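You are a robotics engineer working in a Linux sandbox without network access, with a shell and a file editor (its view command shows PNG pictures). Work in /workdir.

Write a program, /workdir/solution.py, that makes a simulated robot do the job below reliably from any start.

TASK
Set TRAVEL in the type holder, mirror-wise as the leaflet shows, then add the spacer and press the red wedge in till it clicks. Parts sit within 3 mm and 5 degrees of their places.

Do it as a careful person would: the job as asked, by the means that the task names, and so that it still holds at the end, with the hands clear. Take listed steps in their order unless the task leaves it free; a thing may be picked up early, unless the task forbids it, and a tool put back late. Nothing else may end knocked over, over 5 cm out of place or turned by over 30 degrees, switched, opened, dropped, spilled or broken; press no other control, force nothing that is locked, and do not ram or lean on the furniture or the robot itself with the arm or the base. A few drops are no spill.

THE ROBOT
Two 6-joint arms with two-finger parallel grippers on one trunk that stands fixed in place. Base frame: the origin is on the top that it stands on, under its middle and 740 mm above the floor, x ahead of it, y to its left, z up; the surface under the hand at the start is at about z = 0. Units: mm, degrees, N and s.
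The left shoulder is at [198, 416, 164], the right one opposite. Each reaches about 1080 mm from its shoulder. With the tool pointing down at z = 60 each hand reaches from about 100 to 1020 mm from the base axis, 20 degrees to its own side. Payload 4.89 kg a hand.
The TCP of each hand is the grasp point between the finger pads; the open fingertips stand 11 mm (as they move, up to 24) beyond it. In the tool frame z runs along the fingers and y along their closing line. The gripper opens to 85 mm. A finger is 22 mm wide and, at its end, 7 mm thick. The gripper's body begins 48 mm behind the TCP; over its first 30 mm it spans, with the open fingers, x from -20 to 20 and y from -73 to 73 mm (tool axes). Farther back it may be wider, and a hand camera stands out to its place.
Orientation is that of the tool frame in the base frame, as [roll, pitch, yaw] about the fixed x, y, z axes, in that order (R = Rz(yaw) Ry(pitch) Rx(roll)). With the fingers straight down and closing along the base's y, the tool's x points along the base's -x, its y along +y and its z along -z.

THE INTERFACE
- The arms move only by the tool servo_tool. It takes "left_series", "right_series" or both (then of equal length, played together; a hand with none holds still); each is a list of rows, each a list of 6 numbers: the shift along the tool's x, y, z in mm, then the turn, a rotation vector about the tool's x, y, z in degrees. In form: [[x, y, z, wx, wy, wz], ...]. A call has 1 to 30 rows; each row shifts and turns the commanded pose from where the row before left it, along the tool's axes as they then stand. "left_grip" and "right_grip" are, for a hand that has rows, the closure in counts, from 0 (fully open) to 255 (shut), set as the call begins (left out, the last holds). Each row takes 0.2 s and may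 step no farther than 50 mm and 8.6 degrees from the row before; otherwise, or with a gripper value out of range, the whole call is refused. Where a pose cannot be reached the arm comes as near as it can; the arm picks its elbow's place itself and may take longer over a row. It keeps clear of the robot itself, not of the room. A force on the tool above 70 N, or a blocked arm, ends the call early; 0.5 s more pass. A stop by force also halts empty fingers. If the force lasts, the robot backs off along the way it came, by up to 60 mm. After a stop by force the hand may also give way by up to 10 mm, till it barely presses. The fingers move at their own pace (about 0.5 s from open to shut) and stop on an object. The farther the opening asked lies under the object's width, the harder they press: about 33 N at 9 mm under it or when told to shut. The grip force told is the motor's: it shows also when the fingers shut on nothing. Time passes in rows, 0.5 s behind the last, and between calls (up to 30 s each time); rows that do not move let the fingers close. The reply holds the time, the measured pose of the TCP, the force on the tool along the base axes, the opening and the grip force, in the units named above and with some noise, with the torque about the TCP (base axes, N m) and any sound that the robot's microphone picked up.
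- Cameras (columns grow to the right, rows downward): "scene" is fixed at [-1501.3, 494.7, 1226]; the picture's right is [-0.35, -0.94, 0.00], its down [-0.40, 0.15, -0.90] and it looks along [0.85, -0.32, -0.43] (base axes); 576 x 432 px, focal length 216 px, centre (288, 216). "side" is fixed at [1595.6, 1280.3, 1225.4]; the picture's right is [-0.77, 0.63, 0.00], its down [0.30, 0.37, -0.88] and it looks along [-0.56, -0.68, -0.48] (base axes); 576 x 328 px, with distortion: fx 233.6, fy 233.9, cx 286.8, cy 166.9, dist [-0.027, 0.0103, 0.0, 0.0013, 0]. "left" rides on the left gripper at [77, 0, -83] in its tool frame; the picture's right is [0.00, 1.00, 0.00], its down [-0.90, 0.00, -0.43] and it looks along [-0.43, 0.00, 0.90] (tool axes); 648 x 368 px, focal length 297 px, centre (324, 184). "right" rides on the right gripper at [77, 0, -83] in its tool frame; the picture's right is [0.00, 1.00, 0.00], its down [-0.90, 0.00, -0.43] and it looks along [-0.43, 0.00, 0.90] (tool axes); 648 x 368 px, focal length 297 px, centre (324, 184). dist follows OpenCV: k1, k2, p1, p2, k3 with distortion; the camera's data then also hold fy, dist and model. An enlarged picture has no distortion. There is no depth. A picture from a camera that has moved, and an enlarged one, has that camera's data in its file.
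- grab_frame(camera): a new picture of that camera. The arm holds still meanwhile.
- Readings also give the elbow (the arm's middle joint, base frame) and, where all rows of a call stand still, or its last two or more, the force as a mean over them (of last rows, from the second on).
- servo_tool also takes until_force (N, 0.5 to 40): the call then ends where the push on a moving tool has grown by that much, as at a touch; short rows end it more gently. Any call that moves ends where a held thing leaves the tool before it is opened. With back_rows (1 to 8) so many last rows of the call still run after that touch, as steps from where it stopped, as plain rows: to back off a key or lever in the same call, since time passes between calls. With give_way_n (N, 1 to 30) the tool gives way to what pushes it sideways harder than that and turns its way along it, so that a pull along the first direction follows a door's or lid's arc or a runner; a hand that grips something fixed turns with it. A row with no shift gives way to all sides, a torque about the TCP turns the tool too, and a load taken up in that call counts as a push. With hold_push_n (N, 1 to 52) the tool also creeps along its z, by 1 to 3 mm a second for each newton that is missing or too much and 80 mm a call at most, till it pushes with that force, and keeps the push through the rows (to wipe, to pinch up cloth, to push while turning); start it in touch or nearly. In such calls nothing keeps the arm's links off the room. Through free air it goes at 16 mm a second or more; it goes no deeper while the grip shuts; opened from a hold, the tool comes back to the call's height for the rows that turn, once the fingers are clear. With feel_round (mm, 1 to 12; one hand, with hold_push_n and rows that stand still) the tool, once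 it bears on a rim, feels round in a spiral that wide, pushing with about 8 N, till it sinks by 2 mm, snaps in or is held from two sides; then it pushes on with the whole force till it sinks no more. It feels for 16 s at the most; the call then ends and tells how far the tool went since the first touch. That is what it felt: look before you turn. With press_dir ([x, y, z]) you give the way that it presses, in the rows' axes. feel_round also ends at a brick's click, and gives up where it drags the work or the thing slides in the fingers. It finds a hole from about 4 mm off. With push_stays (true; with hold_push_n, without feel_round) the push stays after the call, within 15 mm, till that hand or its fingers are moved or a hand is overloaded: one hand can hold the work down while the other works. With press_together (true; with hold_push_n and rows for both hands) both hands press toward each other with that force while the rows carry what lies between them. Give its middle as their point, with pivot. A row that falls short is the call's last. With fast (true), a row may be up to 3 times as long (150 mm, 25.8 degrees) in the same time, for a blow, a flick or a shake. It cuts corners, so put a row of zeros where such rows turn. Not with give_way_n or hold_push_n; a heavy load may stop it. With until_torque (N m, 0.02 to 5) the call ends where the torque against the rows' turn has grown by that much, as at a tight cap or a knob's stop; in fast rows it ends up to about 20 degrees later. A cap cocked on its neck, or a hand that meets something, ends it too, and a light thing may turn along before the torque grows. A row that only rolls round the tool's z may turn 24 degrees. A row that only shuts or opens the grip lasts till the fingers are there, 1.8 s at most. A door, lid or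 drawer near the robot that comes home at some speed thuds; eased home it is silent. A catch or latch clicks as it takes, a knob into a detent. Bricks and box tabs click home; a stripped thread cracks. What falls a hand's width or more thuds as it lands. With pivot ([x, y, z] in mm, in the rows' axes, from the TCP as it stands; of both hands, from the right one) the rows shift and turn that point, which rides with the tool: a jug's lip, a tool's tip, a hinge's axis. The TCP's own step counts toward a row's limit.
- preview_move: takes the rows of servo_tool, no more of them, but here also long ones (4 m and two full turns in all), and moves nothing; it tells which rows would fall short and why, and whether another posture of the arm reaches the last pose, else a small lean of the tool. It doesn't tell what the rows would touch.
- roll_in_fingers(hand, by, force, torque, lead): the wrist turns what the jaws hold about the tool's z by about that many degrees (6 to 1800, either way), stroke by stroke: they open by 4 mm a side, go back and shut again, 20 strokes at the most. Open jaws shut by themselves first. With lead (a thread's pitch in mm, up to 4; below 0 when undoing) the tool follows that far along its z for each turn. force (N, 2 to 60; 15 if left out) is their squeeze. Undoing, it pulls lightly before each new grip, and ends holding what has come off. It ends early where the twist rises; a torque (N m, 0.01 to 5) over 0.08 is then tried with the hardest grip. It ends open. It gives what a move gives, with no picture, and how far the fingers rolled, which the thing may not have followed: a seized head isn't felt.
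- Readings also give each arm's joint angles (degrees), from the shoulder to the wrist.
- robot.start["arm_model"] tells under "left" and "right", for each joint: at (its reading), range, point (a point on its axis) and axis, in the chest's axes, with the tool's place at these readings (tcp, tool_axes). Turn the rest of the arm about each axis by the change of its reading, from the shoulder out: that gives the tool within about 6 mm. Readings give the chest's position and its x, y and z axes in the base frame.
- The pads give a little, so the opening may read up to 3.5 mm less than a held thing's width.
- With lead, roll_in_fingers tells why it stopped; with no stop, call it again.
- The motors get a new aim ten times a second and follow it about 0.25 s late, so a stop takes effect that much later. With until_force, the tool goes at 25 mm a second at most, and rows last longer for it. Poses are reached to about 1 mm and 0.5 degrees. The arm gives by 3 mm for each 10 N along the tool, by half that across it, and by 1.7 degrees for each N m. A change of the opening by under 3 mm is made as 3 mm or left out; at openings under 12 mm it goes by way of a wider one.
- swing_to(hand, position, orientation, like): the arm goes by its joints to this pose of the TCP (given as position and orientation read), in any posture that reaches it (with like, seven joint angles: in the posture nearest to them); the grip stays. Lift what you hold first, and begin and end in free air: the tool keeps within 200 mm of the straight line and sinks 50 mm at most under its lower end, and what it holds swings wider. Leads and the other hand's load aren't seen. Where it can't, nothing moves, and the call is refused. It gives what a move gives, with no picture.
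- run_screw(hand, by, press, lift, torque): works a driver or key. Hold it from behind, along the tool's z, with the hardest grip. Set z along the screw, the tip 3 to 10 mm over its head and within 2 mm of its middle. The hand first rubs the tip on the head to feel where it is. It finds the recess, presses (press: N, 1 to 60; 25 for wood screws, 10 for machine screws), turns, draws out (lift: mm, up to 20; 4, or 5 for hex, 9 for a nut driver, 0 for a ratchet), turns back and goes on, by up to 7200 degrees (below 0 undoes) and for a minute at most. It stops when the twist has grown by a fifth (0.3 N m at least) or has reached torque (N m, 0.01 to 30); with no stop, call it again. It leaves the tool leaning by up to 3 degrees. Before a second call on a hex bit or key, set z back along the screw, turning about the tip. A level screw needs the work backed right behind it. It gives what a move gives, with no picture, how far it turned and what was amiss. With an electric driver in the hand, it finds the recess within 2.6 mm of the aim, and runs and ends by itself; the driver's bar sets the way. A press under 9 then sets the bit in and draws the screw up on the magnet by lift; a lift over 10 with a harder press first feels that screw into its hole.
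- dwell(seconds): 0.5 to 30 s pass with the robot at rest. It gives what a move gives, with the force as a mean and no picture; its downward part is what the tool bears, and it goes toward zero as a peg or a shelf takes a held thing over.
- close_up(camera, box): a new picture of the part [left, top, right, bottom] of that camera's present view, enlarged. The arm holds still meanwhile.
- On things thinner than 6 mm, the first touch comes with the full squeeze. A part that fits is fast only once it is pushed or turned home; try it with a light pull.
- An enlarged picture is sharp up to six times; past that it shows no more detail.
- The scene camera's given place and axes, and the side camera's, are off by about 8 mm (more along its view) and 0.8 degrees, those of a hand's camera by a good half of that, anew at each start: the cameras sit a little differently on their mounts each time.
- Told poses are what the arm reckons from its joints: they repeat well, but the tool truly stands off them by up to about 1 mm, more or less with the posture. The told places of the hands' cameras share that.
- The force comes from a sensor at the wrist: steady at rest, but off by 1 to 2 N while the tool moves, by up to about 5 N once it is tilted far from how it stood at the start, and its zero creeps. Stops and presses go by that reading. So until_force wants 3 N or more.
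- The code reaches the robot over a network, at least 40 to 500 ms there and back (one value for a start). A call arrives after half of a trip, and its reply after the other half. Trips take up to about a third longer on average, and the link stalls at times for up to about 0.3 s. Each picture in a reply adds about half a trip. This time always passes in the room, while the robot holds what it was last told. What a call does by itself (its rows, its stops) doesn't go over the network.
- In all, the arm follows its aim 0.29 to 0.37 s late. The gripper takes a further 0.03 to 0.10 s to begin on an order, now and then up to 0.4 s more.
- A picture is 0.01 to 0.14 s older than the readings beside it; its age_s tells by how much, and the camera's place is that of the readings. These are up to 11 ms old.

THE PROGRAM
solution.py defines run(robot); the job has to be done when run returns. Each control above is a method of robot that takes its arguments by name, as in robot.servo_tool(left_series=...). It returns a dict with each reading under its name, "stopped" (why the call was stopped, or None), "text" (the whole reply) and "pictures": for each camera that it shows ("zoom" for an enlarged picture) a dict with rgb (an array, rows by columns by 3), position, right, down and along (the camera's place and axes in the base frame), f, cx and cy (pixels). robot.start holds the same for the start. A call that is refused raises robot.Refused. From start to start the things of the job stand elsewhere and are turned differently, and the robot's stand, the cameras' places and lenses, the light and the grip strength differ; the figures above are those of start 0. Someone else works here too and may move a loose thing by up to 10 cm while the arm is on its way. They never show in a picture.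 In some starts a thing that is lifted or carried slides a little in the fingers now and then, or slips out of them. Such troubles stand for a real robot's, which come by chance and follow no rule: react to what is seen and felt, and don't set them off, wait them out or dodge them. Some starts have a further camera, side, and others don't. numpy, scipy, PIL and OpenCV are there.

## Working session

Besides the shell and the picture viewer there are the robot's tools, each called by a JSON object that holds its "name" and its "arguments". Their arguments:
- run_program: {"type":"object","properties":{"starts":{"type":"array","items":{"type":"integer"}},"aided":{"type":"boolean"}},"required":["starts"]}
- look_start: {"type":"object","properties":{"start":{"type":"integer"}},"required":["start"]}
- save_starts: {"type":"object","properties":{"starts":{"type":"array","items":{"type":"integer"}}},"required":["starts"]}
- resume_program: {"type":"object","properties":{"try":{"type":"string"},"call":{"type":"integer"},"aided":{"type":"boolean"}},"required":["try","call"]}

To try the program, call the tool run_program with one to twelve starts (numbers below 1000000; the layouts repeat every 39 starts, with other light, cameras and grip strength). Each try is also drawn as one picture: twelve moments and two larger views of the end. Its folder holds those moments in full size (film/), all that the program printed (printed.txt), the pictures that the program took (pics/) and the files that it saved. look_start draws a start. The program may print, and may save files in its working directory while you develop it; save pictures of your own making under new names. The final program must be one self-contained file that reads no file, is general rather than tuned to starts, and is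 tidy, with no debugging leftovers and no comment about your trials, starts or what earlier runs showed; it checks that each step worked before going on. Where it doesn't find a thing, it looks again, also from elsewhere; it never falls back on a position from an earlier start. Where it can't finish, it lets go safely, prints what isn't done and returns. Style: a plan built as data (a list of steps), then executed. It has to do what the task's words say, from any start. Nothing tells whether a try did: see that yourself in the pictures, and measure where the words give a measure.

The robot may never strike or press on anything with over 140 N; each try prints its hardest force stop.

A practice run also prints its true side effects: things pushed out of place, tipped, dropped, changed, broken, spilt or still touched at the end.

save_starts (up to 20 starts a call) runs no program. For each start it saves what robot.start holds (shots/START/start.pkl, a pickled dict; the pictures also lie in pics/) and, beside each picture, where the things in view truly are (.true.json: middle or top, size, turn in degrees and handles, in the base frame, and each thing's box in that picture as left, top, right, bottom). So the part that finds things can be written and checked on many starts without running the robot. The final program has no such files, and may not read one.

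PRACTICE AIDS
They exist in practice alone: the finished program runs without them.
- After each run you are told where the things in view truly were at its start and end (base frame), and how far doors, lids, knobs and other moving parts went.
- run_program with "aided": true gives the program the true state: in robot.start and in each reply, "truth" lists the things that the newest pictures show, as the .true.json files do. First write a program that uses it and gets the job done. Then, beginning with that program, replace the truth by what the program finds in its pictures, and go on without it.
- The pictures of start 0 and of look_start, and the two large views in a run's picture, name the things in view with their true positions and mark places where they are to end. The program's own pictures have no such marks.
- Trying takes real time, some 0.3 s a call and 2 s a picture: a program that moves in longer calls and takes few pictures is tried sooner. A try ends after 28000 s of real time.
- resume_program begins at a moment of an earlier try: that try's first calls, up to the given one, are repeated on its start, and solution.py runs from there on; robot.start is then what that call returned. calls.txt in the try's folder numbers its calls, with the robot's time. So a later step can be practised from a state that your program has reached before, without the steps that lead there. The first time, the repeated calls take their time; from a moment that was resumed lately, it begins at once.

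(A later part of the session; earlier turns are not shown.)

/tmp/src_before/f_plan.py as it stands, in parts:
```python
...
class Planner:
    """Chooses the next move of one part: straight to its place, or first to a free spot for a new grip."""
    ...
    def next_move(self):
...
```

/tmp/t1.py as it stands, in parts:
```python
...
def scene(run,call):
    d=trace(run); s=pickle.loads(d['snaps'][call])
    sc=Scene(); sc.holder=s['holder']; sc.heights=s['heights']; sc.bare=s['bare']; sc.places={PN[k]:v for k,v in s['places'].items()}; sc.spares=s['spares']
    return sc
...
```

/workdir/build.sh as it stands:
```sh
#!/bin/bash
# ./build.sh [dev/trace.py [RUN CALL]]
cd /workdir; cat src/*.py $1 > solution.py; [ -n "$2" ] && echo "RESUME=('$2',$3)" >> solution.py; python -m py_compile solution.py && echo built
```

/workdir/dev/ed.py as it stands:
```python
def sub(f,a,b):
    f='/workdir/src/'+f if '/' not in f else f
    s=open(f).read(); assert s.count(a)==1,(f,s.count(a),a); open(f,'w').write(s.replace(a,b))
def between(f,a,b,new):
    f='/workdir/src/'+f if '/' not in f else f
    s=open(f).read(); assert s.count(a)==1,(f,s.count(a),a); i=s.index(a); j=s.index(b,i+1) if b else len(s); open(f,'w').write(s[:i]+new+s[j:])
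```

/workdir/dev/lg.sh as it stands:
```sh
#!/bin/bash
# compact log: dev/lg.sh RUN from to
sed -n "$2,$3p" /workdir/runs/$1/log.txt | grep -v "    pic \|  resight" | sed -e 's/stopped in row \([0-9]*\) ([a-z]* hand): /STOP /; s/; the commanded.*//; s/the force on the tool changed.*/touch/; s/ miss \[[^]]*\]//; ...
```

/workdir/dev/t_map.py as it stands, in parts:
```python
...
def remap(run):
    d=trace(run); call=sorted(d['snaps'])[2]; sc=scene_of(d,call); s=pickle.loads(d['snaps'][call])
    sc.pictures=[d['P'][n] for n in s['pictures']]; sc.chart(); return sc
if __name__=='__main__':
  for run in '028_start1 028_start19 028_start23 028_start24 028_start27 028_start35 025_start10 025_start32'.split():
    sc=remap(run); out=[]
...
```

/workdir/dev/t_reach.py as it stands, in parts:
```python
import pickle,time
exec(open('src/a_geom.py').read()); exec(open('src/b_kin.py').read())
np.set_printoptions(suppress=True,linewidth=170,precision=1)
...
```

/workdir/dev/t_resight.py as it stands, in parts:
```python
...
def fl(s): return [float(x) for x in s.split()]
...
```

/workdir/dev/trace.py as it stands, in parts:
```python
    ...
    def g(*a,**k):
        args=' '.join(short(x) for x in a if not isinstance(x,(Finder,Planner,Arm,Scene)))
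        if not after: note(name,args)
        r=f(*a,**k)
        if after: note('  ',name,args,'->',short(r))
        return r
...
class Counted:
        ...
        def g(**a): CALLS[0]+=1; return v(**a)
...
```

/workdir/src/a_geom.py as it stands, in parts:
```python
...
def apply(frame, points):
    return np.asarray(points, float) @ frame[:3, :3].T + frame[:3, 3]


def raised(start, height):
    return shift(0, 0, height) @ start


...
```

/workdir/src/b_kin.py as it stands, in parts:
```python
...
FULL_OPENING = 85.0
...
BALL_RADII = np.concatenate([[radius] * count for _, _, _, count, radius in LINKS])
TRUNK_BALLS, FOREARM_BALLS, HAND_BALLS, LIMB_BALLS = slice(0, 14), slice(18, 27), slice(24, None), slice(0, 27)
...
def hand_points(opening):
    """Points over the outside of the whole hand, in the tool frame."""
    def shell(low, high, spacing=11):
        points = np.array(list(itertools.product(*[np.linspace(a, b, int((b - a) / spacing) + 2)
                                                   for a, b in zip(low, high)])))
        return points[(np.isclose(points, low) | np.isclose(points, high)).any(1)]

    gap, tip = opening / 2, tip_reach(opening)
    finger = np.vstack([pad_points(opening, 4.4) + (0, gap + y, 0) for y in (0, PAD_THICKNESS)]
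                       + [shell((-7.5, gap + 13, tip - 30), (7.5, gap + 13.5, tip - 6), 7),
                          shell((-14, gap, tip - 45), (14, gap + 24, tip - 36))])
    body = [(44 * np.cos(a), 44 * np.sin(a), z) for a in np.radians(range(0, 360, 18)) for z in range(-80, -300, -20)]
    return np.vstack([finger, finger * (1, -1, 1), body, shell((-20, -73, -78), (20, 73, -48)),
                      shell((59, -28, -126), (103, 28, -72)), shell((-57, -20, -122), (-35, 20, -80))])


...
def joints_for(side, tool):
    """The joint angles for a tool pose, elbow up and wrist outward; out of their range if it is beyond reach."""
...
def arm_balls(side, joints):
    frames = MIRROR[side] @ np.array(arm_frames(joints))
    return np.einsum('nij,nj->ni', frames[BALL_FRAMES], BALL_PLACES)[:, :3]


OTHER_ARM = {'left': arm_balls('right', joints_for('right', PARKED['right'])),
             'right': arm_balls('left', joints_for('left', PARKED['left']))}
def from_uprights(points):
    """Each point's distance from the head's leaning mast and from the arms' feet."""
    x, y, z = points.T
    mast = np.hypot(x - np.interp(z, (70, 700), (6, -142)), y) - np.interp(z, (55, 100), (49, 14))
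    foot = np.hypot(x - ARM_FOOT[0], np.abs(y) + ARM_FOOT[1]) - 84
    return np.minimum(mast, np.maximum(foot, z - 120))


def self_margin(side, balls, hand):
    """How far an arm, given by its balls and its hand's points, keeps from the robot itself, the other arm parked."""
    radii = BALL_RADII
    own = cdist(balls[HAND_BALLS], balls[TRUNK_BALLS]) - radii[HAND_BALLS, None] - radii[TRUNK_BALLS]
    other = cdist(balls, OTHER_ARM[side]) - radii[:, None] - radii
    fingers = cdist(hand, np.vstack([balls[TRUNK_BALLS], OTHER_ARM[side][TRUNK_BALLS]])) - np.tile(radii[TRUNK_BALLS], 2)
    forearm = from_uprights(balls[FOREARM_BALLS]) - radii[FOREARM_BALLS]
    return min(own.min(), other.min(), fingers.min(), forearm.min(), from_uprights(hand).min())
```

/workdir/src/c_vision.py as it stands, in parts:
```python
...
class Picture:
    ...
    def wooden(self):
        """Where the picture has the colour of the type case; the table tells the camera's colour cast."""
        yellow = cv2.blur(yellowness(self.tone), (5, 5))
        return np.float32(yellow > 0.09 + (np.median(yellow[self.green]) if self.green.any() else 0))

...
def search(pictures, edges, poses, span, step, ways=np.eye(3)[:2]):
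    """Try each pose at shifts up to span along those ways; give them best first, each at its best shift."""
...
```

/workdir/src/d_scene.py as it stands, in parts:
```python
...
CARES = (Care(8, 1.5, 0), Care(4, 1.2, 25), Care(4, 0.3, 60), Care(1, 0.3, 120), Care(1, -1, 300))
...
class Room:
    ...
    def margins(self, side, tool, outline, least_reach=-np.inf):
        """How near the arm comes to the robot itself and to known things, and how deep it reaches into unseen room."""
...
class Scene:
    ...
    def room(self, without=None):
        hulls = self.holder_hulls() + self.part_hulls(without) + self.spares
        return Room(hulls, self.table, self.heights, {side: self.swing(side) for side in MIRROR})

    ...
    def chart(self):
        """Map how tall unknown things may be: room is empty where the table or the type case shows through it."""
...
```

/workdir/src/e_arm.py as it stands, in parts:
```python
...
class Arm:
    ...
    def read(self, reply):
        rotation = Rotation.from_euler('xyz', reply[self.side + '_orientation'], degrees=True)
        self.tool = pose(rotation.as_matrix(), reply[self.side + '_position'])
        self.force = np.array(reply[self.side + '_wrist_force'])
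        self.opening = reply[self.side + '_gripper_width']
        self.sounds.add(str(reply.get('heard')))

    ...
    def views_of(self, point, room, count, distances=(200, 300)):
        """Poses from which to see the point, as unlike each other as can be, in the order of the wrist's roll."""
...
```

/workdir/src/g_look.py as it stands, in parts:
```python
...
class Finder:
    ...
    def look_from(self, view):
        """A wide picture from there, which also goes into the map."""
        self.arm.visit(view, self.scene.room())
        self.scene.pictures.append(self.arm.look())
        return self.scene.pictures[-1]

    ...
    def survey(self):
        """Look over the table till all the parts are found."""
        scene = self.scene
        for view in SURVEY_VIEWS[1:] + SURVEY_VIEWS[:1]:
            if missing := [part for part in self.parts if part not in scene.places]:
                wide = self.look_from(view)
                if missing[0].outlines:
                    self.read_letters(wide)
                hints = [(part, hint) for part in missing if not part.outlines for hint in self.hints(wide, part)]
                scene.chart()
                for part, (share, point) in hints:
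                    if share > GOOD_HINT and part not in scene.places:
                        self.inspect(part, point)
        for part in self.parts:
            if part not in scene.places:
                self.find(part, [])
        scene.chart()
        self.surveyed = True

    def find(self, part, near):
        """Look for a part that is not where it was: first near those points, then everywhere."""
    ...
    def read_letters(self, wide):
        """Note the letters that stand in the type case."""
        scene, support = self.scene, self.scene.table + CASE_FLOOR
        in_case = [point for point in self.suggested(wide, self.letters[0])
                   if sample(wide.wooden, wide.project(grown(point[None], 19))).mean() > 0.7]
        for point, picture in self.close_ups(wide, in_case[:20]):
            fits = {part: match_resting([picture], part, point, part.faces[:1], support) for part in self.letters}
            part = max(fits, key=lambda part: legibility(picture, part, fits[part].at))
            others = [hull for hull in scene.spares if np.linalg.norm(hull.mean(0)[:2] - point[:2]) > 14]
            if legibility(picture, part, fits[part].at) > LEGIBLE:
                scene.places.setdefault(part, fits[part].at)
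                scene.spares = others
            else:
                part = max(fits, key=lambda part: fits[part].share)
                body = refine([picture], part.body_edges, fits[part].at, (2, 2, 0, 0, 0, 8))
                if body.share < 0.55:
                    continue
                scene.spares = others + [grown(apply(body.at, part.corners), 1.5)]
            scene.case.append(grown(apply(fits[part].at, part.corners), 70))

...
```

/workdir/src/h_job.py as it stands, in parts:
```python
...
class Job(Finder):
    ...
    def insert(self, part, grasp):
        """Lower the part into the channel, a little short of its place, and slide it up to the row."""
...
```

View /tmp/m0.png

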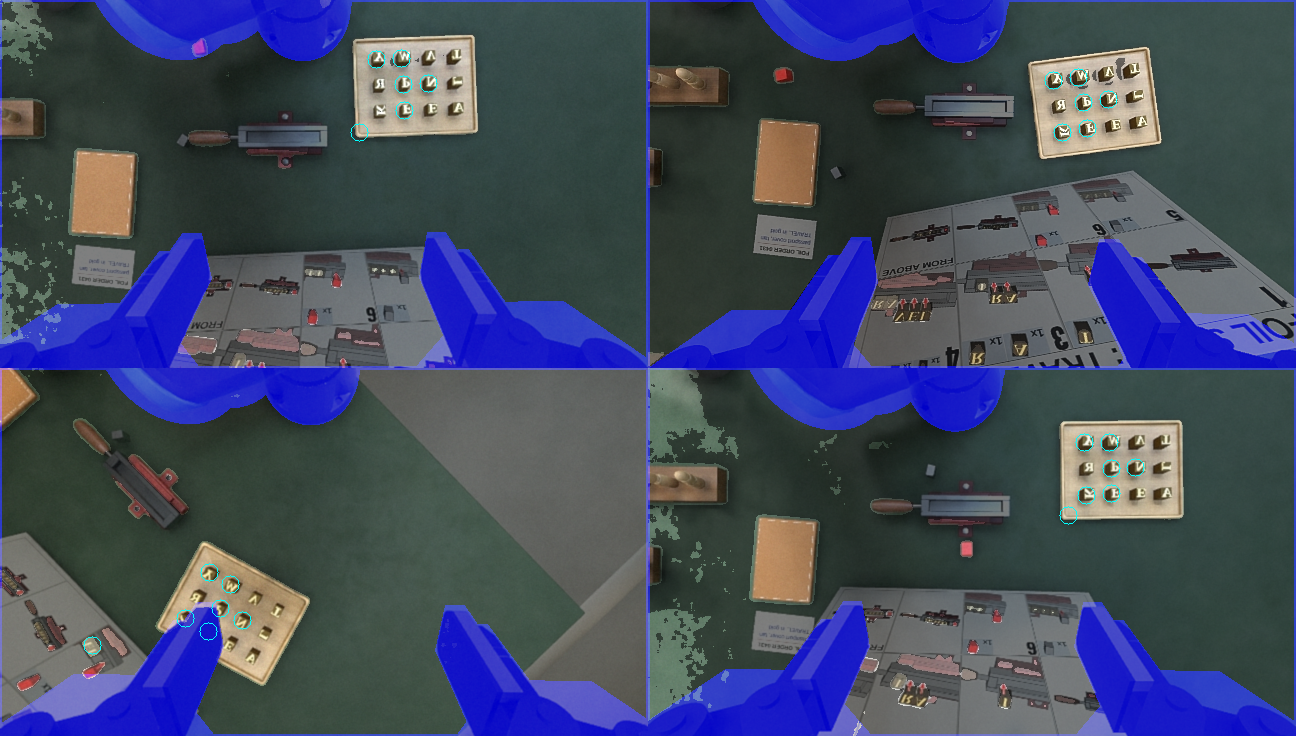

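```bash
cd /workdir && cat > /tmp/e.py <<'EOF'
import sys; sys.path.insert(0,'dev')
from ed import *
sub('src/g_look.py',".mean() > 0.7]",".mean() > 0.58]")
sub('src/c_vision.py',"yellow > 0.09 +","yellow > 0.08 +")
sub('src/g_look.py','''                self.find(part, [])
        scene.chart()
''','''                self.find(part, [])
        for view in self.arm.views_of(np.vstack(scene.case).mean(0), scene.room(), 1, [300]) if scene.case else []:
            self.read_letters(self.look_from(view))
        scene.chart()
''')
EOF
python /tmp/e.py; cat > /tmp/a.py <<'EOF'
exec(open('/workdir/dev/t_map.py').read().split("if __name__=='__main__':\n  for")[0])
for run in '028_start1 028_start19 028_start23 028_start24 028_start27 028_start35 025_start10 025_start32'.split():
    sc=remap(run); t=time.time()
    for part in PS:
        P=Planner(sc,part,'left',[])
        try:
            mv=P.next_move(); print(run,part.name,CARES.index(P.care),mv.side,'direct' if mv.goal is None else mv.goal[:2,3].round(),[(s,int(g.cost)) for _,s,g in P.settings[:3]],'%.1f'%(time.time()-t))
        except Trouble as e: print(run,part.name,e)
        sc.places[part]=sc.holder@part.place
EOF
python /tmp/a.py
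```

```text
028_start1 T 0 left direct [('left', 0), ('left', 0), ('left', 10)] 0.8
028_start1 R 0 left direct [('left', 0), ('left', 0), ('left', 10)] 1.6
028_start1 A 0 left direct [('left', 0), ('left', 0), ('left', 10)] 2.4
028_start1 V 0 left direct [('left', 0), ('left', 0), ('left', 10)] 3.2
028_start1 E 0 left direct [('left', 0), ('left', 0), ('left', 10)] 3.9
028_start1 L 0 left direct [('left', 0), ('left', 0), ('left', 10)] 4.7
028_start1 spacer 0 left direct [('left', 0), ('left', 0), ('left', 14)] 5.2
028_start1 wedge 0 left [ 90. 140.] [('left', 0), ('left', 0), ('left', 10)] 5.9
028_start19 T 0 left [380. 350.] [('right', 0), ('right', 0), ('right', 10)] 0.2
028_start19 R 0 left [380. 350.] [('right', 0), ('right', 0), ('right', 10)] 0.4
028_start19 A 0 left [380. 350.] [('right', 0), ('right', 0), ('right', 10)] 0.6
028_start19 V 0 left direct [('left', 10), ('right', 0), ('right', 0)] 0.6
028_start19 E 0 left direct [('left', 10), ('left', 23), ('right', 10)] 0.6
028_start19 L 0 left direct [('left', 10), ('left', 24), ('right', 10)] 0.7
028_start19 spacer 0 right [380. 350.] [('left', 0)] 0.9
028_start19 wedge 0 right [380. 350.] [('left', 0), ('left', 10)] 1.0
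028_start23 T 0 left direct [('left', 0), ('left', 0), ('left', 10)] 0.0
028_start23 R 0 left [380. 290.] [('left', 0), ('left', 0), ('left', 10)] 0.2
028_start23 A 0 left direct [('left', 10), ('left', 10), ('right', 0)] 0.3
028_start23 V 0 left [380. 290.] [('right', 0), ('right', 0), ('left', 20)] 0.5
028_start23 E 0 left [380. 290.] [('right', 0), ('right', 0), ('right', 10)] 0.7
028_start23 L 0 left [380. 290.] [('right', 0), ('right', 0), ('right', 10)] 1.0
028_start23 spacer 0 left [380. 290.] [('right', 0), ('right', 0), ('left', 18)] 1.2
028_start23 wedge 0 right [180. 190.] [('left', 10), ('right', 0), ('right', 0)] 1.4
028_start24 T 0 left [320. 340.] [('right', 30), ('right', 30), ('right', 44)] 0.1
028_start24 R 0 left [120. 220.] [('right', 43), ('right', 43)] 0.2
028_start24 A 0 left [320. 340.] [('right', 43), ('right', 43)] 0.3
028_start24 V 0 left [320. 340.] [('right', 45), ('right', 45)] 0.5
028_start24 E 1 left [320. 340.] [] 1.4
028_start24 L 1 left [320. 340.] [] 2.3
028_start24 spacer no grip will take it to its place
028_start24 wedge no grip will take it to its place
028_start27 T 0 left [170. 230.] [('right', 0), ('right', 0), ('right', 10)] 0.3
028_start27 R 0 left [170. 230.] [('right', 0), ('right', 0), ('right', 10)] 0.5
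028_start27 A 0 left [170. 230.] [('right', 0), ('right', 0), ('right', 10)] 0.7
028_start27 V 0 left [170. 230.] [('left', 10), ('right', 0), ('right', 0)] 1.0
028_start27 E 0 left [170. 230.] [('left', 10), ('left', 23), ('right', 10)] 1.2
028_start27 L 0 left direct [('left', 10), ('left', 24), ('right', 10)] 1.2
028_start27 spacer 0 right [220. 200.] [('left', 0)] 1.3
028_start27 wedge 0 left [231. 200.] [('left', 0), ('left', 10)] 4.5
028_start35 T 0 left direct [('left', 0), ('left', 0), ('left', 10)] 0.0
028_start35 R 0 left direct [('left', 0), ('left', 0), ('left', 10)] 0.1
028_start35 A 0 left direct [('left', 0), ('left', 0), ('left', 10)] 0.1
028_start35 V 0 left direct [('left', 0), ('left', 0), ('left', 10)] 0.1
028_start35 E 0 left direct [('left', 0), ('left', 0), ('left', 10)] 0.1
028_start35 L 0 left direct [('left', 0), ('left', 0), ('left', 10)] 0.2
028_start35 spacer 0 left [380. 100.] [('left', 0), ('left', 0), ('left', 14)] 0.3
028_start35 wedge 1 left [119. 175.] [('left', 0), ('left', 0), ('left', 10)] 4.4
025_start10 T 0 left direct [('left', 0), ('left', 0), ('left', 10)] 0.0
025_start10 R 0 left direct [('left', 0), ('left', 0), ('left', 10)] 0.1
025_start10 A 0 left direct [('left', 0), ('left', 0), ('left', 10)] 0.1
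025_start10 V 0 left direct [('left', 0), ('left', 0), ('left', 10)] 0.1
025_start10 E 0 left direct [('left', 0), ('left', 0), ('left', 10)] 0.1
025_start10 L 0 left direct [('left', 0), ('left', 0), ('left', 10)] 0.2
025_start10 spacer 0 left [ 40. 170.] [('left', 0), ('left', 0), ('left', 14)] 2.4
025_start10 wedge 0 left [170. 261.] [('left', 0), ('left', 0), ('left', 10)] 4.8
025_start32 T 0 left direct [('left', 0), ('left', 0), ('left', 10)] 0.0
025_start32 R 0 left direct [('left', 0), ('left', 0), ('left', 10)] 0.1
025_start32 A 0 left direct [('left', 0), ('left', 0), ('left', 10)] 0.1
025_start32 V 0 left direct [('left', 0), ('left', 0), ('left', 10)] 0.2
025_start32 E 0 left direct [('left', 0), ('left', 0), ('left', 10)] 0.2
025_start32 L 0 left direct [('left', 0), ('left', 0), ('left', 10)] 0.2
025_start32 spacer 0 left direct [('left', 0), ('left', 0), ('right', 0)] 0.3
025_start32 wedge 0 right [430. 261.] [('left', 0), ('left', 0), ('left', 10)] 3.3
```

```bash
cd /workdir && cat > /tmp/a.py <<'EOF'
exec(open('/workdir/dev/t_map.py').read().split("if __name__=='__main__':\n  for")[0])
import re
rows=[]
for f in sorted(glob.glob('runs/02[58]*/log.txt')):
  for n,l in enumerate(open(f)):
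    if mm:=re.search(r'send (\w+) \d+ open \S+ \{.*\} -> '+num+r'.* w (\S+)(.*)',l):
        side=mm[1]; tool=E(fl(mm[2]),fl(mm[3])); w=float(mm[4]); hp=hand_points(round(w)); hand=apply(tool,hp)
        balls=arm_balls(side,joints_for(side,tool))
        D=cdist(hand, np.vstack([balls[TRUNK_BALLS], OTHER_ARM[side][TRUNK_BALLS]])) - np.tile(BALL_RADII[TRUNK_BALLS], 2)
        i,j=np.unravel_index(D.argmin(),D.shape)
        if D.min()<4: rows.append((round(D.min(),1),f[5:16],n+1,side,tool[:3,3].round(),hp[i].round(),j,w,mm[5][-90:] if 'stopped' in mm[5] and 'changed' not in mm[5] else ''))
rows.sort(key=lambda r:r[0]); last=None
for r in rows:
    key=(r[1],r[2]//25)
    if key!=last or r[-1]: print(*r)
    last=key
EOF
python /tmp/a.py | head -50; grep -n "TROUBLE" runs/028_start24/log.txt | cut -c1-200
```

```text
-20.8 028_start24 1265 right [219. 497. 100.] [ 20. -73. -48.] 19 16.8 
-17.8 028_start24 1275 right [221. 492. 115.] [ 20. -73. -48.] 19 24.1 
-14.3 028_start24 1065 right [219. 462. 110.] [-20.  73. -48.] 19 16.8 
-13.7 028_start24 1192 right [220. 485. 101.] [ 20. -73. -48.] 19 17.1 
-13.4 028_start24 1269 right [220. 497.  79.] [ 20. -73. -68.] 19 16.8 
-12.9 028_start24 1061 right [219. 462.  94.] [-20.  73. -58.] 19 16.8 
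-12.4 028_start24 520 right [230. 598. 110.] [-20.  73. -48.] 20 30.1 
-11.7 028_start24 1164 right [219. 472. 100.] [-20.  73. -48.] 19 16.8 
-11.7 028_start24 1202 right [220. 480. 114.] [ 20. -73. -48.] 19 24.1 
-11.5 028_start24 1196 right [221. 485.  94.] [ 20. -73. -48.] 19 17.1 
-10.5 028_start24 1104 right [219. 460. 100.] [-20.  73. -58.] 19 16.8 
-10.4 028_start24 1168 right [219. 472.  94.] [-20.  73. -48.] 19 16.8 
-9.9 028_start24 1057 right [219. 459. 100.] [-20.  73. -58.] 18 16.8 
-9.9 028_start24 1271 right [220. 492.  78.] [ 20. -73. -58.] 19 16.8 
-9.4 028_start24 1174 right [220. 468. 112.] [-20.  73. -48.] 19 24.1 
-9.0 028_start24 1108 right [220. 459.  94.] [-20.  73. -68.] 18 16.8 
-8.1 028_start24 998 right [219. 444. 100.] [ 20. -73. -58.] 18 16.8 
-8.0 028_start24 525 right [234. 597. 108.] [-20.  73. -48.] 20 82.2 
-7.6 028_start27 441 right [ 55. 294. 186.] [ 2. 56.  5.] 17 85.1 
-7.5 025_start19 100 left [202. 418. 101.] [ 20. -73. -48.] 4 85.2 
-7.3 028_start27 520 right [236. 396. 110.] [103.  28. -72.] 17 16.7 
-7.2 028_start24 1191 right [245. 443.  98.] [103. -28. -72.] 19 17.1 
-7.1 025_start19 103 left [202. 418. 126.] [ 20. -73. -48.] 4 85.2 
-7.1 028_start24 524 right [236. 596. 108.] [-20.  73. -48.] 20 82.9 
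-7.0 025_start24 516 right [ 84. 274. 101.] [-20. -73. -68.] 17 25.2 
-7.0 028_start24 1008 right [220. 439. 115.] [ 20. -73. -48.] 18 24.1 
-6.9 025_start19 104 left [202. 418. 126.] [ 20. -73. -48.] 4 85.2 
-6.7 028_start24 901 right [248. 424.  95.] [103. -28. -72.] 19 16.8 
-6.7 028_start24 1002 right [220. 443.  94.] [ 20. -73. -68.] 18 16.8 
-6.7 028_start24 1272 right [220. 492.  65.] [ 20. -73. -78.] 19 16.8 
-6.0 028_start24 948 right [248. 425.  95.] [103. -28. -72.] 19 16.8 
-5.8 028_start24 905 right [231. 438. 145.] [ 103.  -28. -126.] 22 16.8 
-5.8 028_start24 1274 right [221. 492.  65.] [ 20. -73. -78.] 19 23.4 
-5.6 028_start24 1169 right [220. 472.  64.] [-20.  73. -78.] 18 16.8 
-5.5 028_start24 906 right [234. 437. 150.] [ 103.  -28. -126.] 22 16.8 
-5.5 028_start24 1109 right [220. 460.  64.] [-20.  73. -78.] 18 16.8 
-5.2 028_start24 1171 right [220. 468.  64.] [-20.  73. -78.] 18 16.8 
-5.0 028_start24 961 right [240. 434. 144.] [ 103.  -28. -126.] 22 16.8 
-4.9 028_start24 904 right [233. 437. 150.] [ 103.  -28. -115.] 22 16.8 
-4.9 028_start24 962 right [234. 438. 146.] [ 103.  -28. -126.] 22 16.8 
-4.8 028_start24 1197 right [220. 485.  64.] [ 20. -73. -78.] 18 17.1 
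-4.7 028_start24 907 right [231. 439. 141.] [ 103.  -28. -126.] 22 16.8 
-4.7 028_start24 1173 right [220. 468.  63.] [-20.  73. -78.] 18 24.1 
-4.6 028_start24 1113 right [221. 455.  63.] [-20.  73. -78.] 18 24.1 
-4.6 028_start24 1201 right [220. 480.  65.] [ 20. -73. -78.] 18 24.1 
-4.4 028_start24 912 right [234. 437. 150.] [ 103.  -28. -115.] 22 16.8 
-4.4 028_start24 1004 right [220. 444.  65.] [ 20. -73. -78.] 18 16.8 
-4.3 028_start24 1199 right [220. 480.  65.] [ 20. -73. -78.] 18 16.8 
-4.1 028_start24 908 right [234. 437. 150.] [ 103.  -28. -115.] 22 16.8 
-3.6 028_start24 1003 right [220. 443.  64.] [ 20. -73. -78.] 18 16.8 
287: 176.8 TROUBLE set the R stopped in row 6 (left hand): the held thing left the tool; the commanded pose is now the measured one
358: 249.9 TROUBLE set the R the fingers met something on the way down
396: 291.9 TROUBLE set the R the fingers met something on the way down
432: 331.6 TROUBLE set the R the fingers met something on the way down
469: 368.7 TROUBLE set the R the fingers met something on the way down
517: 434.1 TROUBLE set the R the fingers met something on the way down
527: 437.2 TROUBLE set the R stopped in row 6 (right hand): the force on the tool passed its limit at 75 N (the readings are from after the stop) (hand on the other arm); the commanded pose is now the
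606: 554.7 TROUBLE set the R the fingers are 3.8 mm apart: the part is not squarely between them
719: 678.1 TROUBLE set the R it did not stay as it was put
909: 850.6 TROUBLE set the V the arm cannot get there
956: 883.5 TROUBLE set the V the arm cannot get there
1062: 963.6 TROUBLE set the E the arm fell short of its aim
1311:1168.5 TROUBLE press the wedge in till it clicks the arm fell short of its aim
```

```bash
cd /workdir && dev/lg.sh 028_start24 512 530; dev/lg.sh 028_start24 900 912;  dev/lg.sh 028_start24 1055 1066; dev/lg.sh 028_start24 1300 1325
```

```text
 432.1 confirms pic131 R Fit([228.3 605 13.4][-131.4 90 0 ] 0.72 45) leg 0.00 True 
 432.8 send right 2 -> [230.2 597.3 62.3][180 44.7 -60.3] F [0.5 3.2 0.6] w 30.1 
 434.1 send right 7 {'uf': 5} -> [230.9 598.4 36.1][179.8 45.2 -60.4] F [0.7 3.5 1.8] w 30.1 STOP touch
 434.1 lose R [228.29 605.04 13.38]
 434.1 TROUBLE set the R the fingers met something on the way down
 434.1 STEP recover call 265
 434.1 recover 
 435.1 send right 5 -> [230.5 597.8 110.4][179.9 45.1 -60.3] F [0.8 3.7 -0.3] w 30.1 
 435.1 STEP set the R call 266
 435.1 advance R
 435.1 find R [[228.29 605.04 10.26]]
 435.9 send right 8 open 85.0 -> [236.2 595.9 107.8][179.8 44.5 -60.9] F [13.5 9.8 -7.8] w 82.9 
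 436.4 send right 1 -> [234 596.7 108.5][179.8 45.2 -60 ] F [20.8 8.3 -10.7] w 82.2 
 437.2 send right 8 open 85.0 -> [251 563.3 122.9][176.6 31.5 -74.7] F [10.6 0.9 2.9] w 84.7 STOP the force on the tool passed its limit at 75 N (the readings are from after the stop) (hand 
 437.2 TROUBLE set the R STOP the force on the tool passed its limit at 75 N (the readings are from after the stop) (hand on the other arm)
 437.2 STEP recover call 269
 437.2 recover 
 437.6 send right 1 -> [248.7 564 120.5][176.7 31.3 -75 ] F [4.3 -0.3 -0.2] w 75.9 
 839.2 insert V G([-3.8 0 37.2][180 0 180] w17 c0)
 843.3 send right 29 -> [248.4 424.5 95.2][179.9 0.2 129.1] F [0.3 -0.6 -0.9] w 16.8 
 844.1 send right 1 -> [254.4 420.1 96.1][180 -0.2 134.6] F [-0.1 -0.1 -1.3] w 16.8 
 846.2 send right 12 -> [227.3 441.6 150 ][-179.9 -0.1 99.7] F [0.9 -0.1 -0.9] w 16.8 
 847.1 send right 1 -> [233.2 436.7 150.2][-179.9 -0.1 106.7] F [0.3 0.1 -1 ] w 16.8 
 848.0 send right 5 -> [230.7 437.9 144.7][-179.9 -0.1 105.2] F [0.7 -0.2 -0.6] w 16.8 
 848.8 send right 1 -> [233.8 437.1 150.1][179.7 0.3 106.7] F [0.5 -0.7 -1.3] w 16.8 
 849.8 send right 5 -> [231 438.8 141.1][179.7 0.3 103.7] F [0.2 -0.1 -1 ] w 16.8 
 850.6 send right 1 -> [233.7 437.2 149.8][-179.8 -0.1 106.5] F [0.5 -0.4 -1 ] w 16.8 
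 850.6 TROUBLE set the V the arm cannot get there
 850.6 STEP recover call 498
 850.6 recover 
 851.3 send right 1 -> [233.6 437.3 149.8][-179.9 -0.1 106.5] F [0.6 -0.2 -1.4] w 16.8 
 959.8 send right 6 -> [321.2 342 87.5][179.9 10.1 -120 ] F [0.6 -0.3 -1.4] w 16.8 
 959.8 insert E G([-1.8 0 38.2][180 10 0] w17 c10)
 961.4 send right 7 -> [218.7 459.4 100.1][179.9 9.8 -89.7] F [0.5 -0.2 -0.8] w 16.8 slot [-2.89 -0.67 35.69] 
 962.1 held pic213 E 0.79 [0.04 -0.46 -0.67 0 6.92 -0 ]
 962.1 rim 0.80 35 [-1.65 0.09 0 0 0 0.03]
 963.6 send right 2 -> [219.4 462.2 94.5][180 6.5 -89.8] F [0.5 -0.3 -0.4] w 16.8 slot [-4.74 -0.36 29.59] 
 963.6 TROUBLE set the E the arm fell short of its aim
 963.6 STEP recover call 576
 963.6 recover 
 964.6 send right 2 -> [219.3 462.3 109.9][180 6.5 -89.8] F [0.2 0.1 -1.4] w 16.8 
 964.6 put_down E G([-5.2 0.5 38.4][180 3.1 0 ] w17 c10) [320 340 0.3][0 0 -119.8]
1158.8 send left 1 -> [219.4 496.2 73.9][-180 -15.2 149.8] F [-7.1 -2.9 30.9] w 0.0 
1159.7 send left 1 -> [219.4 496.3 73.8][-179.9 -15.2 149.8] F [-8 -3.7 34 ] w 0.0 
1160.6 send left 1 -> [219.4 496.3 73.8][-179.9 -15.2 149.8] F [-8.8 -3.9 37 ] w 0.0 
1161.5 send left 1 -> [219.4 496.3 73.8][-179.9 -15.2 149.8] F [-8.7 -4.2 36.9] w 0.0 
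1162.4 send left 1 -> [219.4 496.3 73.7][-179.9 -15.2 149.8] F [-8.8 -4.1 36.7] w 0.0 
1163.5 send left 1 -> [219.4 496.4 73.7][-179.9 -15.2 149.8] F [-8.7 -3.8 36.5] w 0.0 
1164.5 send left 1 -> [219.4 496.4 73.7][-179.9 -15.2 149.8] F [-8.6 -3.7 36.6] w 0.0 
1165.4 send left 1 -> [219.4 496.4 73.7][-179.9 -15.2 149.8] F [-8.8 -3.5 36.5] w 0.0 
1166.2 send left 1 -> [219.4 496.4 73.7][-179.9 -15.2 149.8] F [-8.7 -3.4 36.4] w 0.0 
1167.2 send left 1 -> [218.7 496 73.2][-179.9 -15.3 149.8] F [-9.3 -4.3 35 ] w 0.0 {'snap'}
1168.5 send left 5 -> [219.5 495.1 134.7][179.9 -15 150.3] F [0 0 0.6] w 0.0 {'snap'}
1168.5 TROUBLE press the wedge in till it clicks the arm fell short of its aim
1168.5 STEP recover call 713
1168.5 recover 
1169.2 send left 1 -> [219.5 495 134.9][179.9 -15 150.3] F [0.4 0.1 0.4] w 0.0 {'snap'}
1169.2 STEP press the wedge in till it clicks call 714
1169.2 press wedge
1169.2 STEP check the locked holder call 714
1169.2 check_row 8
1170.8 send left 9 open 85.0 -> [235.3 411.7 229.9][179.8 -25.5 119.9] F [-0.6 0 1.2] w 85.0 {'snap'}
1171.4 confirms pic237 T Fit([219.8 390.2 26.3][0 0 -89.8] 0.77 43) leg 0.85 True [0.2 0.19 0.02 0 0 -0.02]
1171.4 confirms pic237 R Fit([219.9 405.9 26.3][0 0 -89.6] 0.74 36) leg 0.87 True [0.27 0.34 0.02 0 0 0.15]
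1171.4 confirms pic237 A Fit([219.6 422.4 26.3][0 0 -89.7] 0.76 45) leg 0.87 True [0.47 0.11 -0.01 0 0 0.02]
```

```bash
cd /workdir && cat > /tmp/e.py <<'EOF'
import sys; sys.path.insert(0,'dev')
from ed import *
sub('src/b_kin.py','''    return np.vstack([finger, finger * (1, -1, 1), body, shell((-20, -73, -78), (20, 73, -48)),
                      shell((59, -28, -126), (103, 28, -72)), shell((-57, -20, -122), (-35, 20, -80))])
''','''    links = shell((-20, -73, -78), (20, 73, -48))
    links[:, 1] *= 1 - (1 - opening / FULL_OPENING) * np.interp(links[:, 2], (-78, -48), (0.15, 0.45))
    camera, plug = shell((59, -28, -126), (103, 28, -72)), shell((-57, -20, -122), (-35, 20, -80))
    return np.vstack([finger, finger * (1, -1, 1), body, links, camera, plug])
''')
between('src/b_kin.py','def self_margin(','@@@','') if False else None
s=open('src/b_kin.py').read(); s=s[:s.index('def self_margin(')]+'''def self_margin(side, balls, hand):
    """How far an arm, given by its balls and its hand's points, keeps from the robot itself, the other arm parked."""
    radii = BALL_RADII
    own = cdist(balls[HAND_BALLS], balls[TRUNK_BALLS]) - radii[HAND_BALLS, None] - radii[TRUNK_BALLS]
    other = cdist(balls, OTHER_ARM[side]) - radii[:, None] - radii
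    hand_to_trunks = [cdist(hand, arm[TRUNK_BALLS]) - (radii[TRUNK_BALLS] - 6) for arm in (balls, OTHER_ARM[side])]
    forearm = from_uprights(balls[FOREARM_BALLS]) - radii[FOREARM_BALLS]
    return min(margins.min() for margins in (own, other, *hand_to_trunks, forearm, from_uprights(hand)))


'''
open('src/b_kin.py','w').write(s)
EOF
python /tmp/e.py;  cat > dev/t_plan.py <<'EOF'
exec(open('/workdir/dev/t_map.py').read().split("if __name__=='__main__':\n  for")[0])
for run in sys.argv[1:]:
    sc=remap(run); t=time.time()
    for part in PS:
        P=Planner(sc,part,'left',[])
        try:
            mv=P.next_move(); print(run,part.name,CARES.index(P.care),mv.side,'direct' if mv.goal is None else mv.goal[:2,3].round(),[(s,int(g.cost),round(P.room.margins(s,raised(sc.holder@part.place@g.tool,50),hand_points(25)).reach)) for _,s,g in P.settings[:3]],'%.1f'%(time.time()-t))
        except Trouble as e: print(run,part.name,e)
        sc.places[part]=sc.holder@part.place
EOF
python dev/t_plan.py 028_start24 028_start27 028_start19; grep "next_move" runs/028_start24/log.txt | cut -c1-170 | tail -22
```

```text
028_start24 T 0 left [320. 340.] [('right', 0, 24), ('right', 0, 24), ('right', 10, 28)] 1.0
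028_start24 R 0 left [320. 340.] [('right', 0, 18), ('right', 0, 18), ('right', 10, 25)] 2.0
028_start24 A 0 left [320. 340.] [('right', 10, 18), ('right', 10, 18), ('right', 20, 25)] 2.9
028_start24 V 0 left [320. 340.] [('right', 10, 13), ('right', 10, 13), ('right', 20, 18)] 3.9
028_start24 E 0 left [320. 340.] [('right', 20, 13), ('right', 20, 13), ('right', 31, 17)] 4.8
028_start24 L 0 left [320. 340.] [('right', 32, 12), ('right', 32, 12), ('right', 46, 15)] 5.6
028_start24 spacer 0 right direct [('right', 40, 9), ('right', 40, 9)] 6.2
028_start24 wedge 0 right [320. 340.] [('right', 45, 8), ('right', 45, 8)] 6.8
028_start27 T 0 left [170. 230.] [('right', 0, 66), ('right', 0, 66), ('right', 10, 37)] 0.3
028_start27 R 0 left [170. 230.] [('right', 0, 59), ('right', 0, 59), ('right', 10, 66)] 0.5
028_start27 A 0 left direct [('left', 10, 18), ('right', 0, 48), ('right', 0, 48)] 0.5
028_start27 V 0 left [170. 230.] [('left', 10, 23), ('right', 0, 38), ('right', 0, 38)] 0.9
028_start27 E 0 left [170. 230.] [('left', 10, 28), ('left', 23, 25), ('right', 10, 53)] 1.1
028_start27 L 0 left direct [('left', 10, 35), ('left', 24, 33), ('right', 10, 47)] 1.1
028_start27 spacer 0 right [220. 200.] [('left', 0, 43)] 1.3
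028_start27 wedge 0 left [231. 200.] [('left', 0, 48), ('left', 10, 49)] 4.3
028_start19 T 0 left [380. 350.] [('right', 0, 67), ('right', 0, 67), ('right', 10, 37)] 0.1
028_start19 R 0 left [380. 350.] [('right', 0, 59), ('right', 0, 59), ('right', 10, 66)] 0.3
028_start19 A 0 left direct [('left', 10, 19), ('right', 0, 49), ('right', 0, 49)] 0.3
028_start19 V 0 left direct [('left', 10, 23), ('right', 0, 38), ('right', 0, 38)] 0.3
028_start19 E 0 left direct [('left', 10, 29), ('left', 23, 26), ('right', 10, 53)] 0.4
028_start19 L 0 left direct [('left', 10, 36), ('left', 24, 33), ('right', 10, 47)] 0.4
028_start19 spacer 0 right [380. 350.] [('left', 0, 44)] 0.5
028_start19 wedge 0 right [380. 350.] [('left', 0, 49), ('left', 10, 49)] 0.6
 416.2    next_move  -> [right,[228.9 603.2  13.5][-131.7   90.     0. ],G([-18.4   3.7  -7. ][16.3 43.8 11.5] w22 c46),[320.  340.    8.4][-131.7   90.     0. ]]
 502.8    next_move  -> [right,[228.9 603.4  13.4][-131.5   90.     0. ],G([-18.4   3.7  -7. ][16.  43.9 11.3] w21 c45),[320.  340.    8.4][-131.5   90.     0. ]]
 543.3    next_move  -> [right,[319.9 341.2   8.4][-118.8   90.     0. ],G([-21.2   0.   20. ][180. -90.   0.] w17 c9),[331.  340.    8.4][-180.   90.    0.]]
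 601.6    next_move  -> [right,[309.2 411.6   8.7][-59.7 -90.    0. ],G([25.4  0.  18. ][180.  90.   0.] w17 c7),[320.  340.    8.4][-59.7 -90.    0. ]]
 632.6    next_move  -> [right,[320.4 339.7   8.3][-59.2 -90.    0. ],G([21.2  0.  20. ][180.  90.   0.] w17 c9),[320.  351.    8.4][ 90. -90.   0.]]
 656.7    next_move  -> [right,[320.2 353.    8.2][ 90.4 -90.    0. ],G([17.5  0.  28.5][180.  45.   0.] w17 c45),[130.  290.    0.3][0. 0. 0.]]
 696.7    next_move  -> [right,[129.3 290.7   0.3][   0.     0.  -179.1],G([ 0.   9.  32.2][180.   0.  90.] w16 c9),[130.  220.    0.3][0. 0. 0.]]
 717.5    next_move  -> [right,[129.  221.7   0. ][ 0.   0.  -0.1],G([ 3.7  0.  36.8][180. -40. 180.] w17 c44),None]
 738.8    next_move  -> [left,[238.6 717.7   5.1][ 0.   0.  97.6],G([ 0.   0.  32.2][180.   0. -90.] w17 c0),[320.  340.    0.3][   0.    0. -120.]]
 770.6    next_move  -> [right,[320.5 339.8  -0. ][   0.     0.  -120.3],G([ 4.1  0.  36.9][180.  40.   0.] w17 c44),None]
 796.0    next_move  -> [left,[159.2 664.4   5.1][  0.    0.  -81.9],G([ 0.   0.  32.2][180.   0.  90.] w16 c0),[320.  340.    0.3][ 0.  0. 60.]]
 825.1    next_move  -> [right,[320.1 341.2   0. ][ 0.   0.  60.2],G([-3.8  0.  37.2][180.   0. 180.] w17 c0),None]
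 864.7    next_move  -> [right,[319.8 339.6   0.1][ 0.   0.  60.9],G([-3.8  0.  37.2][180.   0. 180.] w17 c0),None]
 900.1    next_move  -> [right,[320.  339.8   0. ][ 0.   0.  61.3],G([-1.3  0.  38.1][180. -10. 180.] w17 c10),None]
 921.6    next_move  -> [left,[244.4 676.2   5.1][  0.   0. -82.],G([ 0.   0.  32.1][180.   0. -90.] w15 c0),[320.  340.    0.3][   0.    0. -120.]]
 946.3    next_move  -> [right,[320.1 340.8   0. ][   0.     0.  -119.9],G([-1.8  0.  38.2][180.  10.   0.] w17 c10),None]
 975.9    next_move  -> [right,[318.5 337.6   0.1][   0.     0.  -119.6],G([-1.8  0.  38.2][180.  10.   0.] w17 c10),None]
 997.7    next_move  -> [left,[196.  711.9   5. ][0. 0. 8.],G([ 0.   0.  32.1][180.   0. -90.] w14 c0),[320.  340.    0.3][   0.    0. -120.]]
1025.9    next_move  -> [right,[320.1 340.6   0.1][   0.     0.  -120.1],G([ 0.1  0.  38.3][180.  20.   0.] w17 c20),None]
1052.3    next_move  -> [right,[326.  223.6   0.8][  0.    0.  119.9],G([ 0.5  0.  37.9][180. -30. 180.] w17 c41),None]
1082.1    next_move  -> [right,[164.7 116.6   2.7][ -0.  -77.1 -81.4],G([17.9  0.  33.4][180.   38.5   0. ] w17 c39),[330.  310.    0.3][  0.   0. 180.]]
1100.8    next_move  -> [right,[329.  309.9   0. ][   0.     0.  -179.6],G([ 1.4  0.  37.9][180. -30. 180.] w17 c30),None]
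```

```bash
cd /workdir && ./build.sh dev/trace.py
```

```text
built
```

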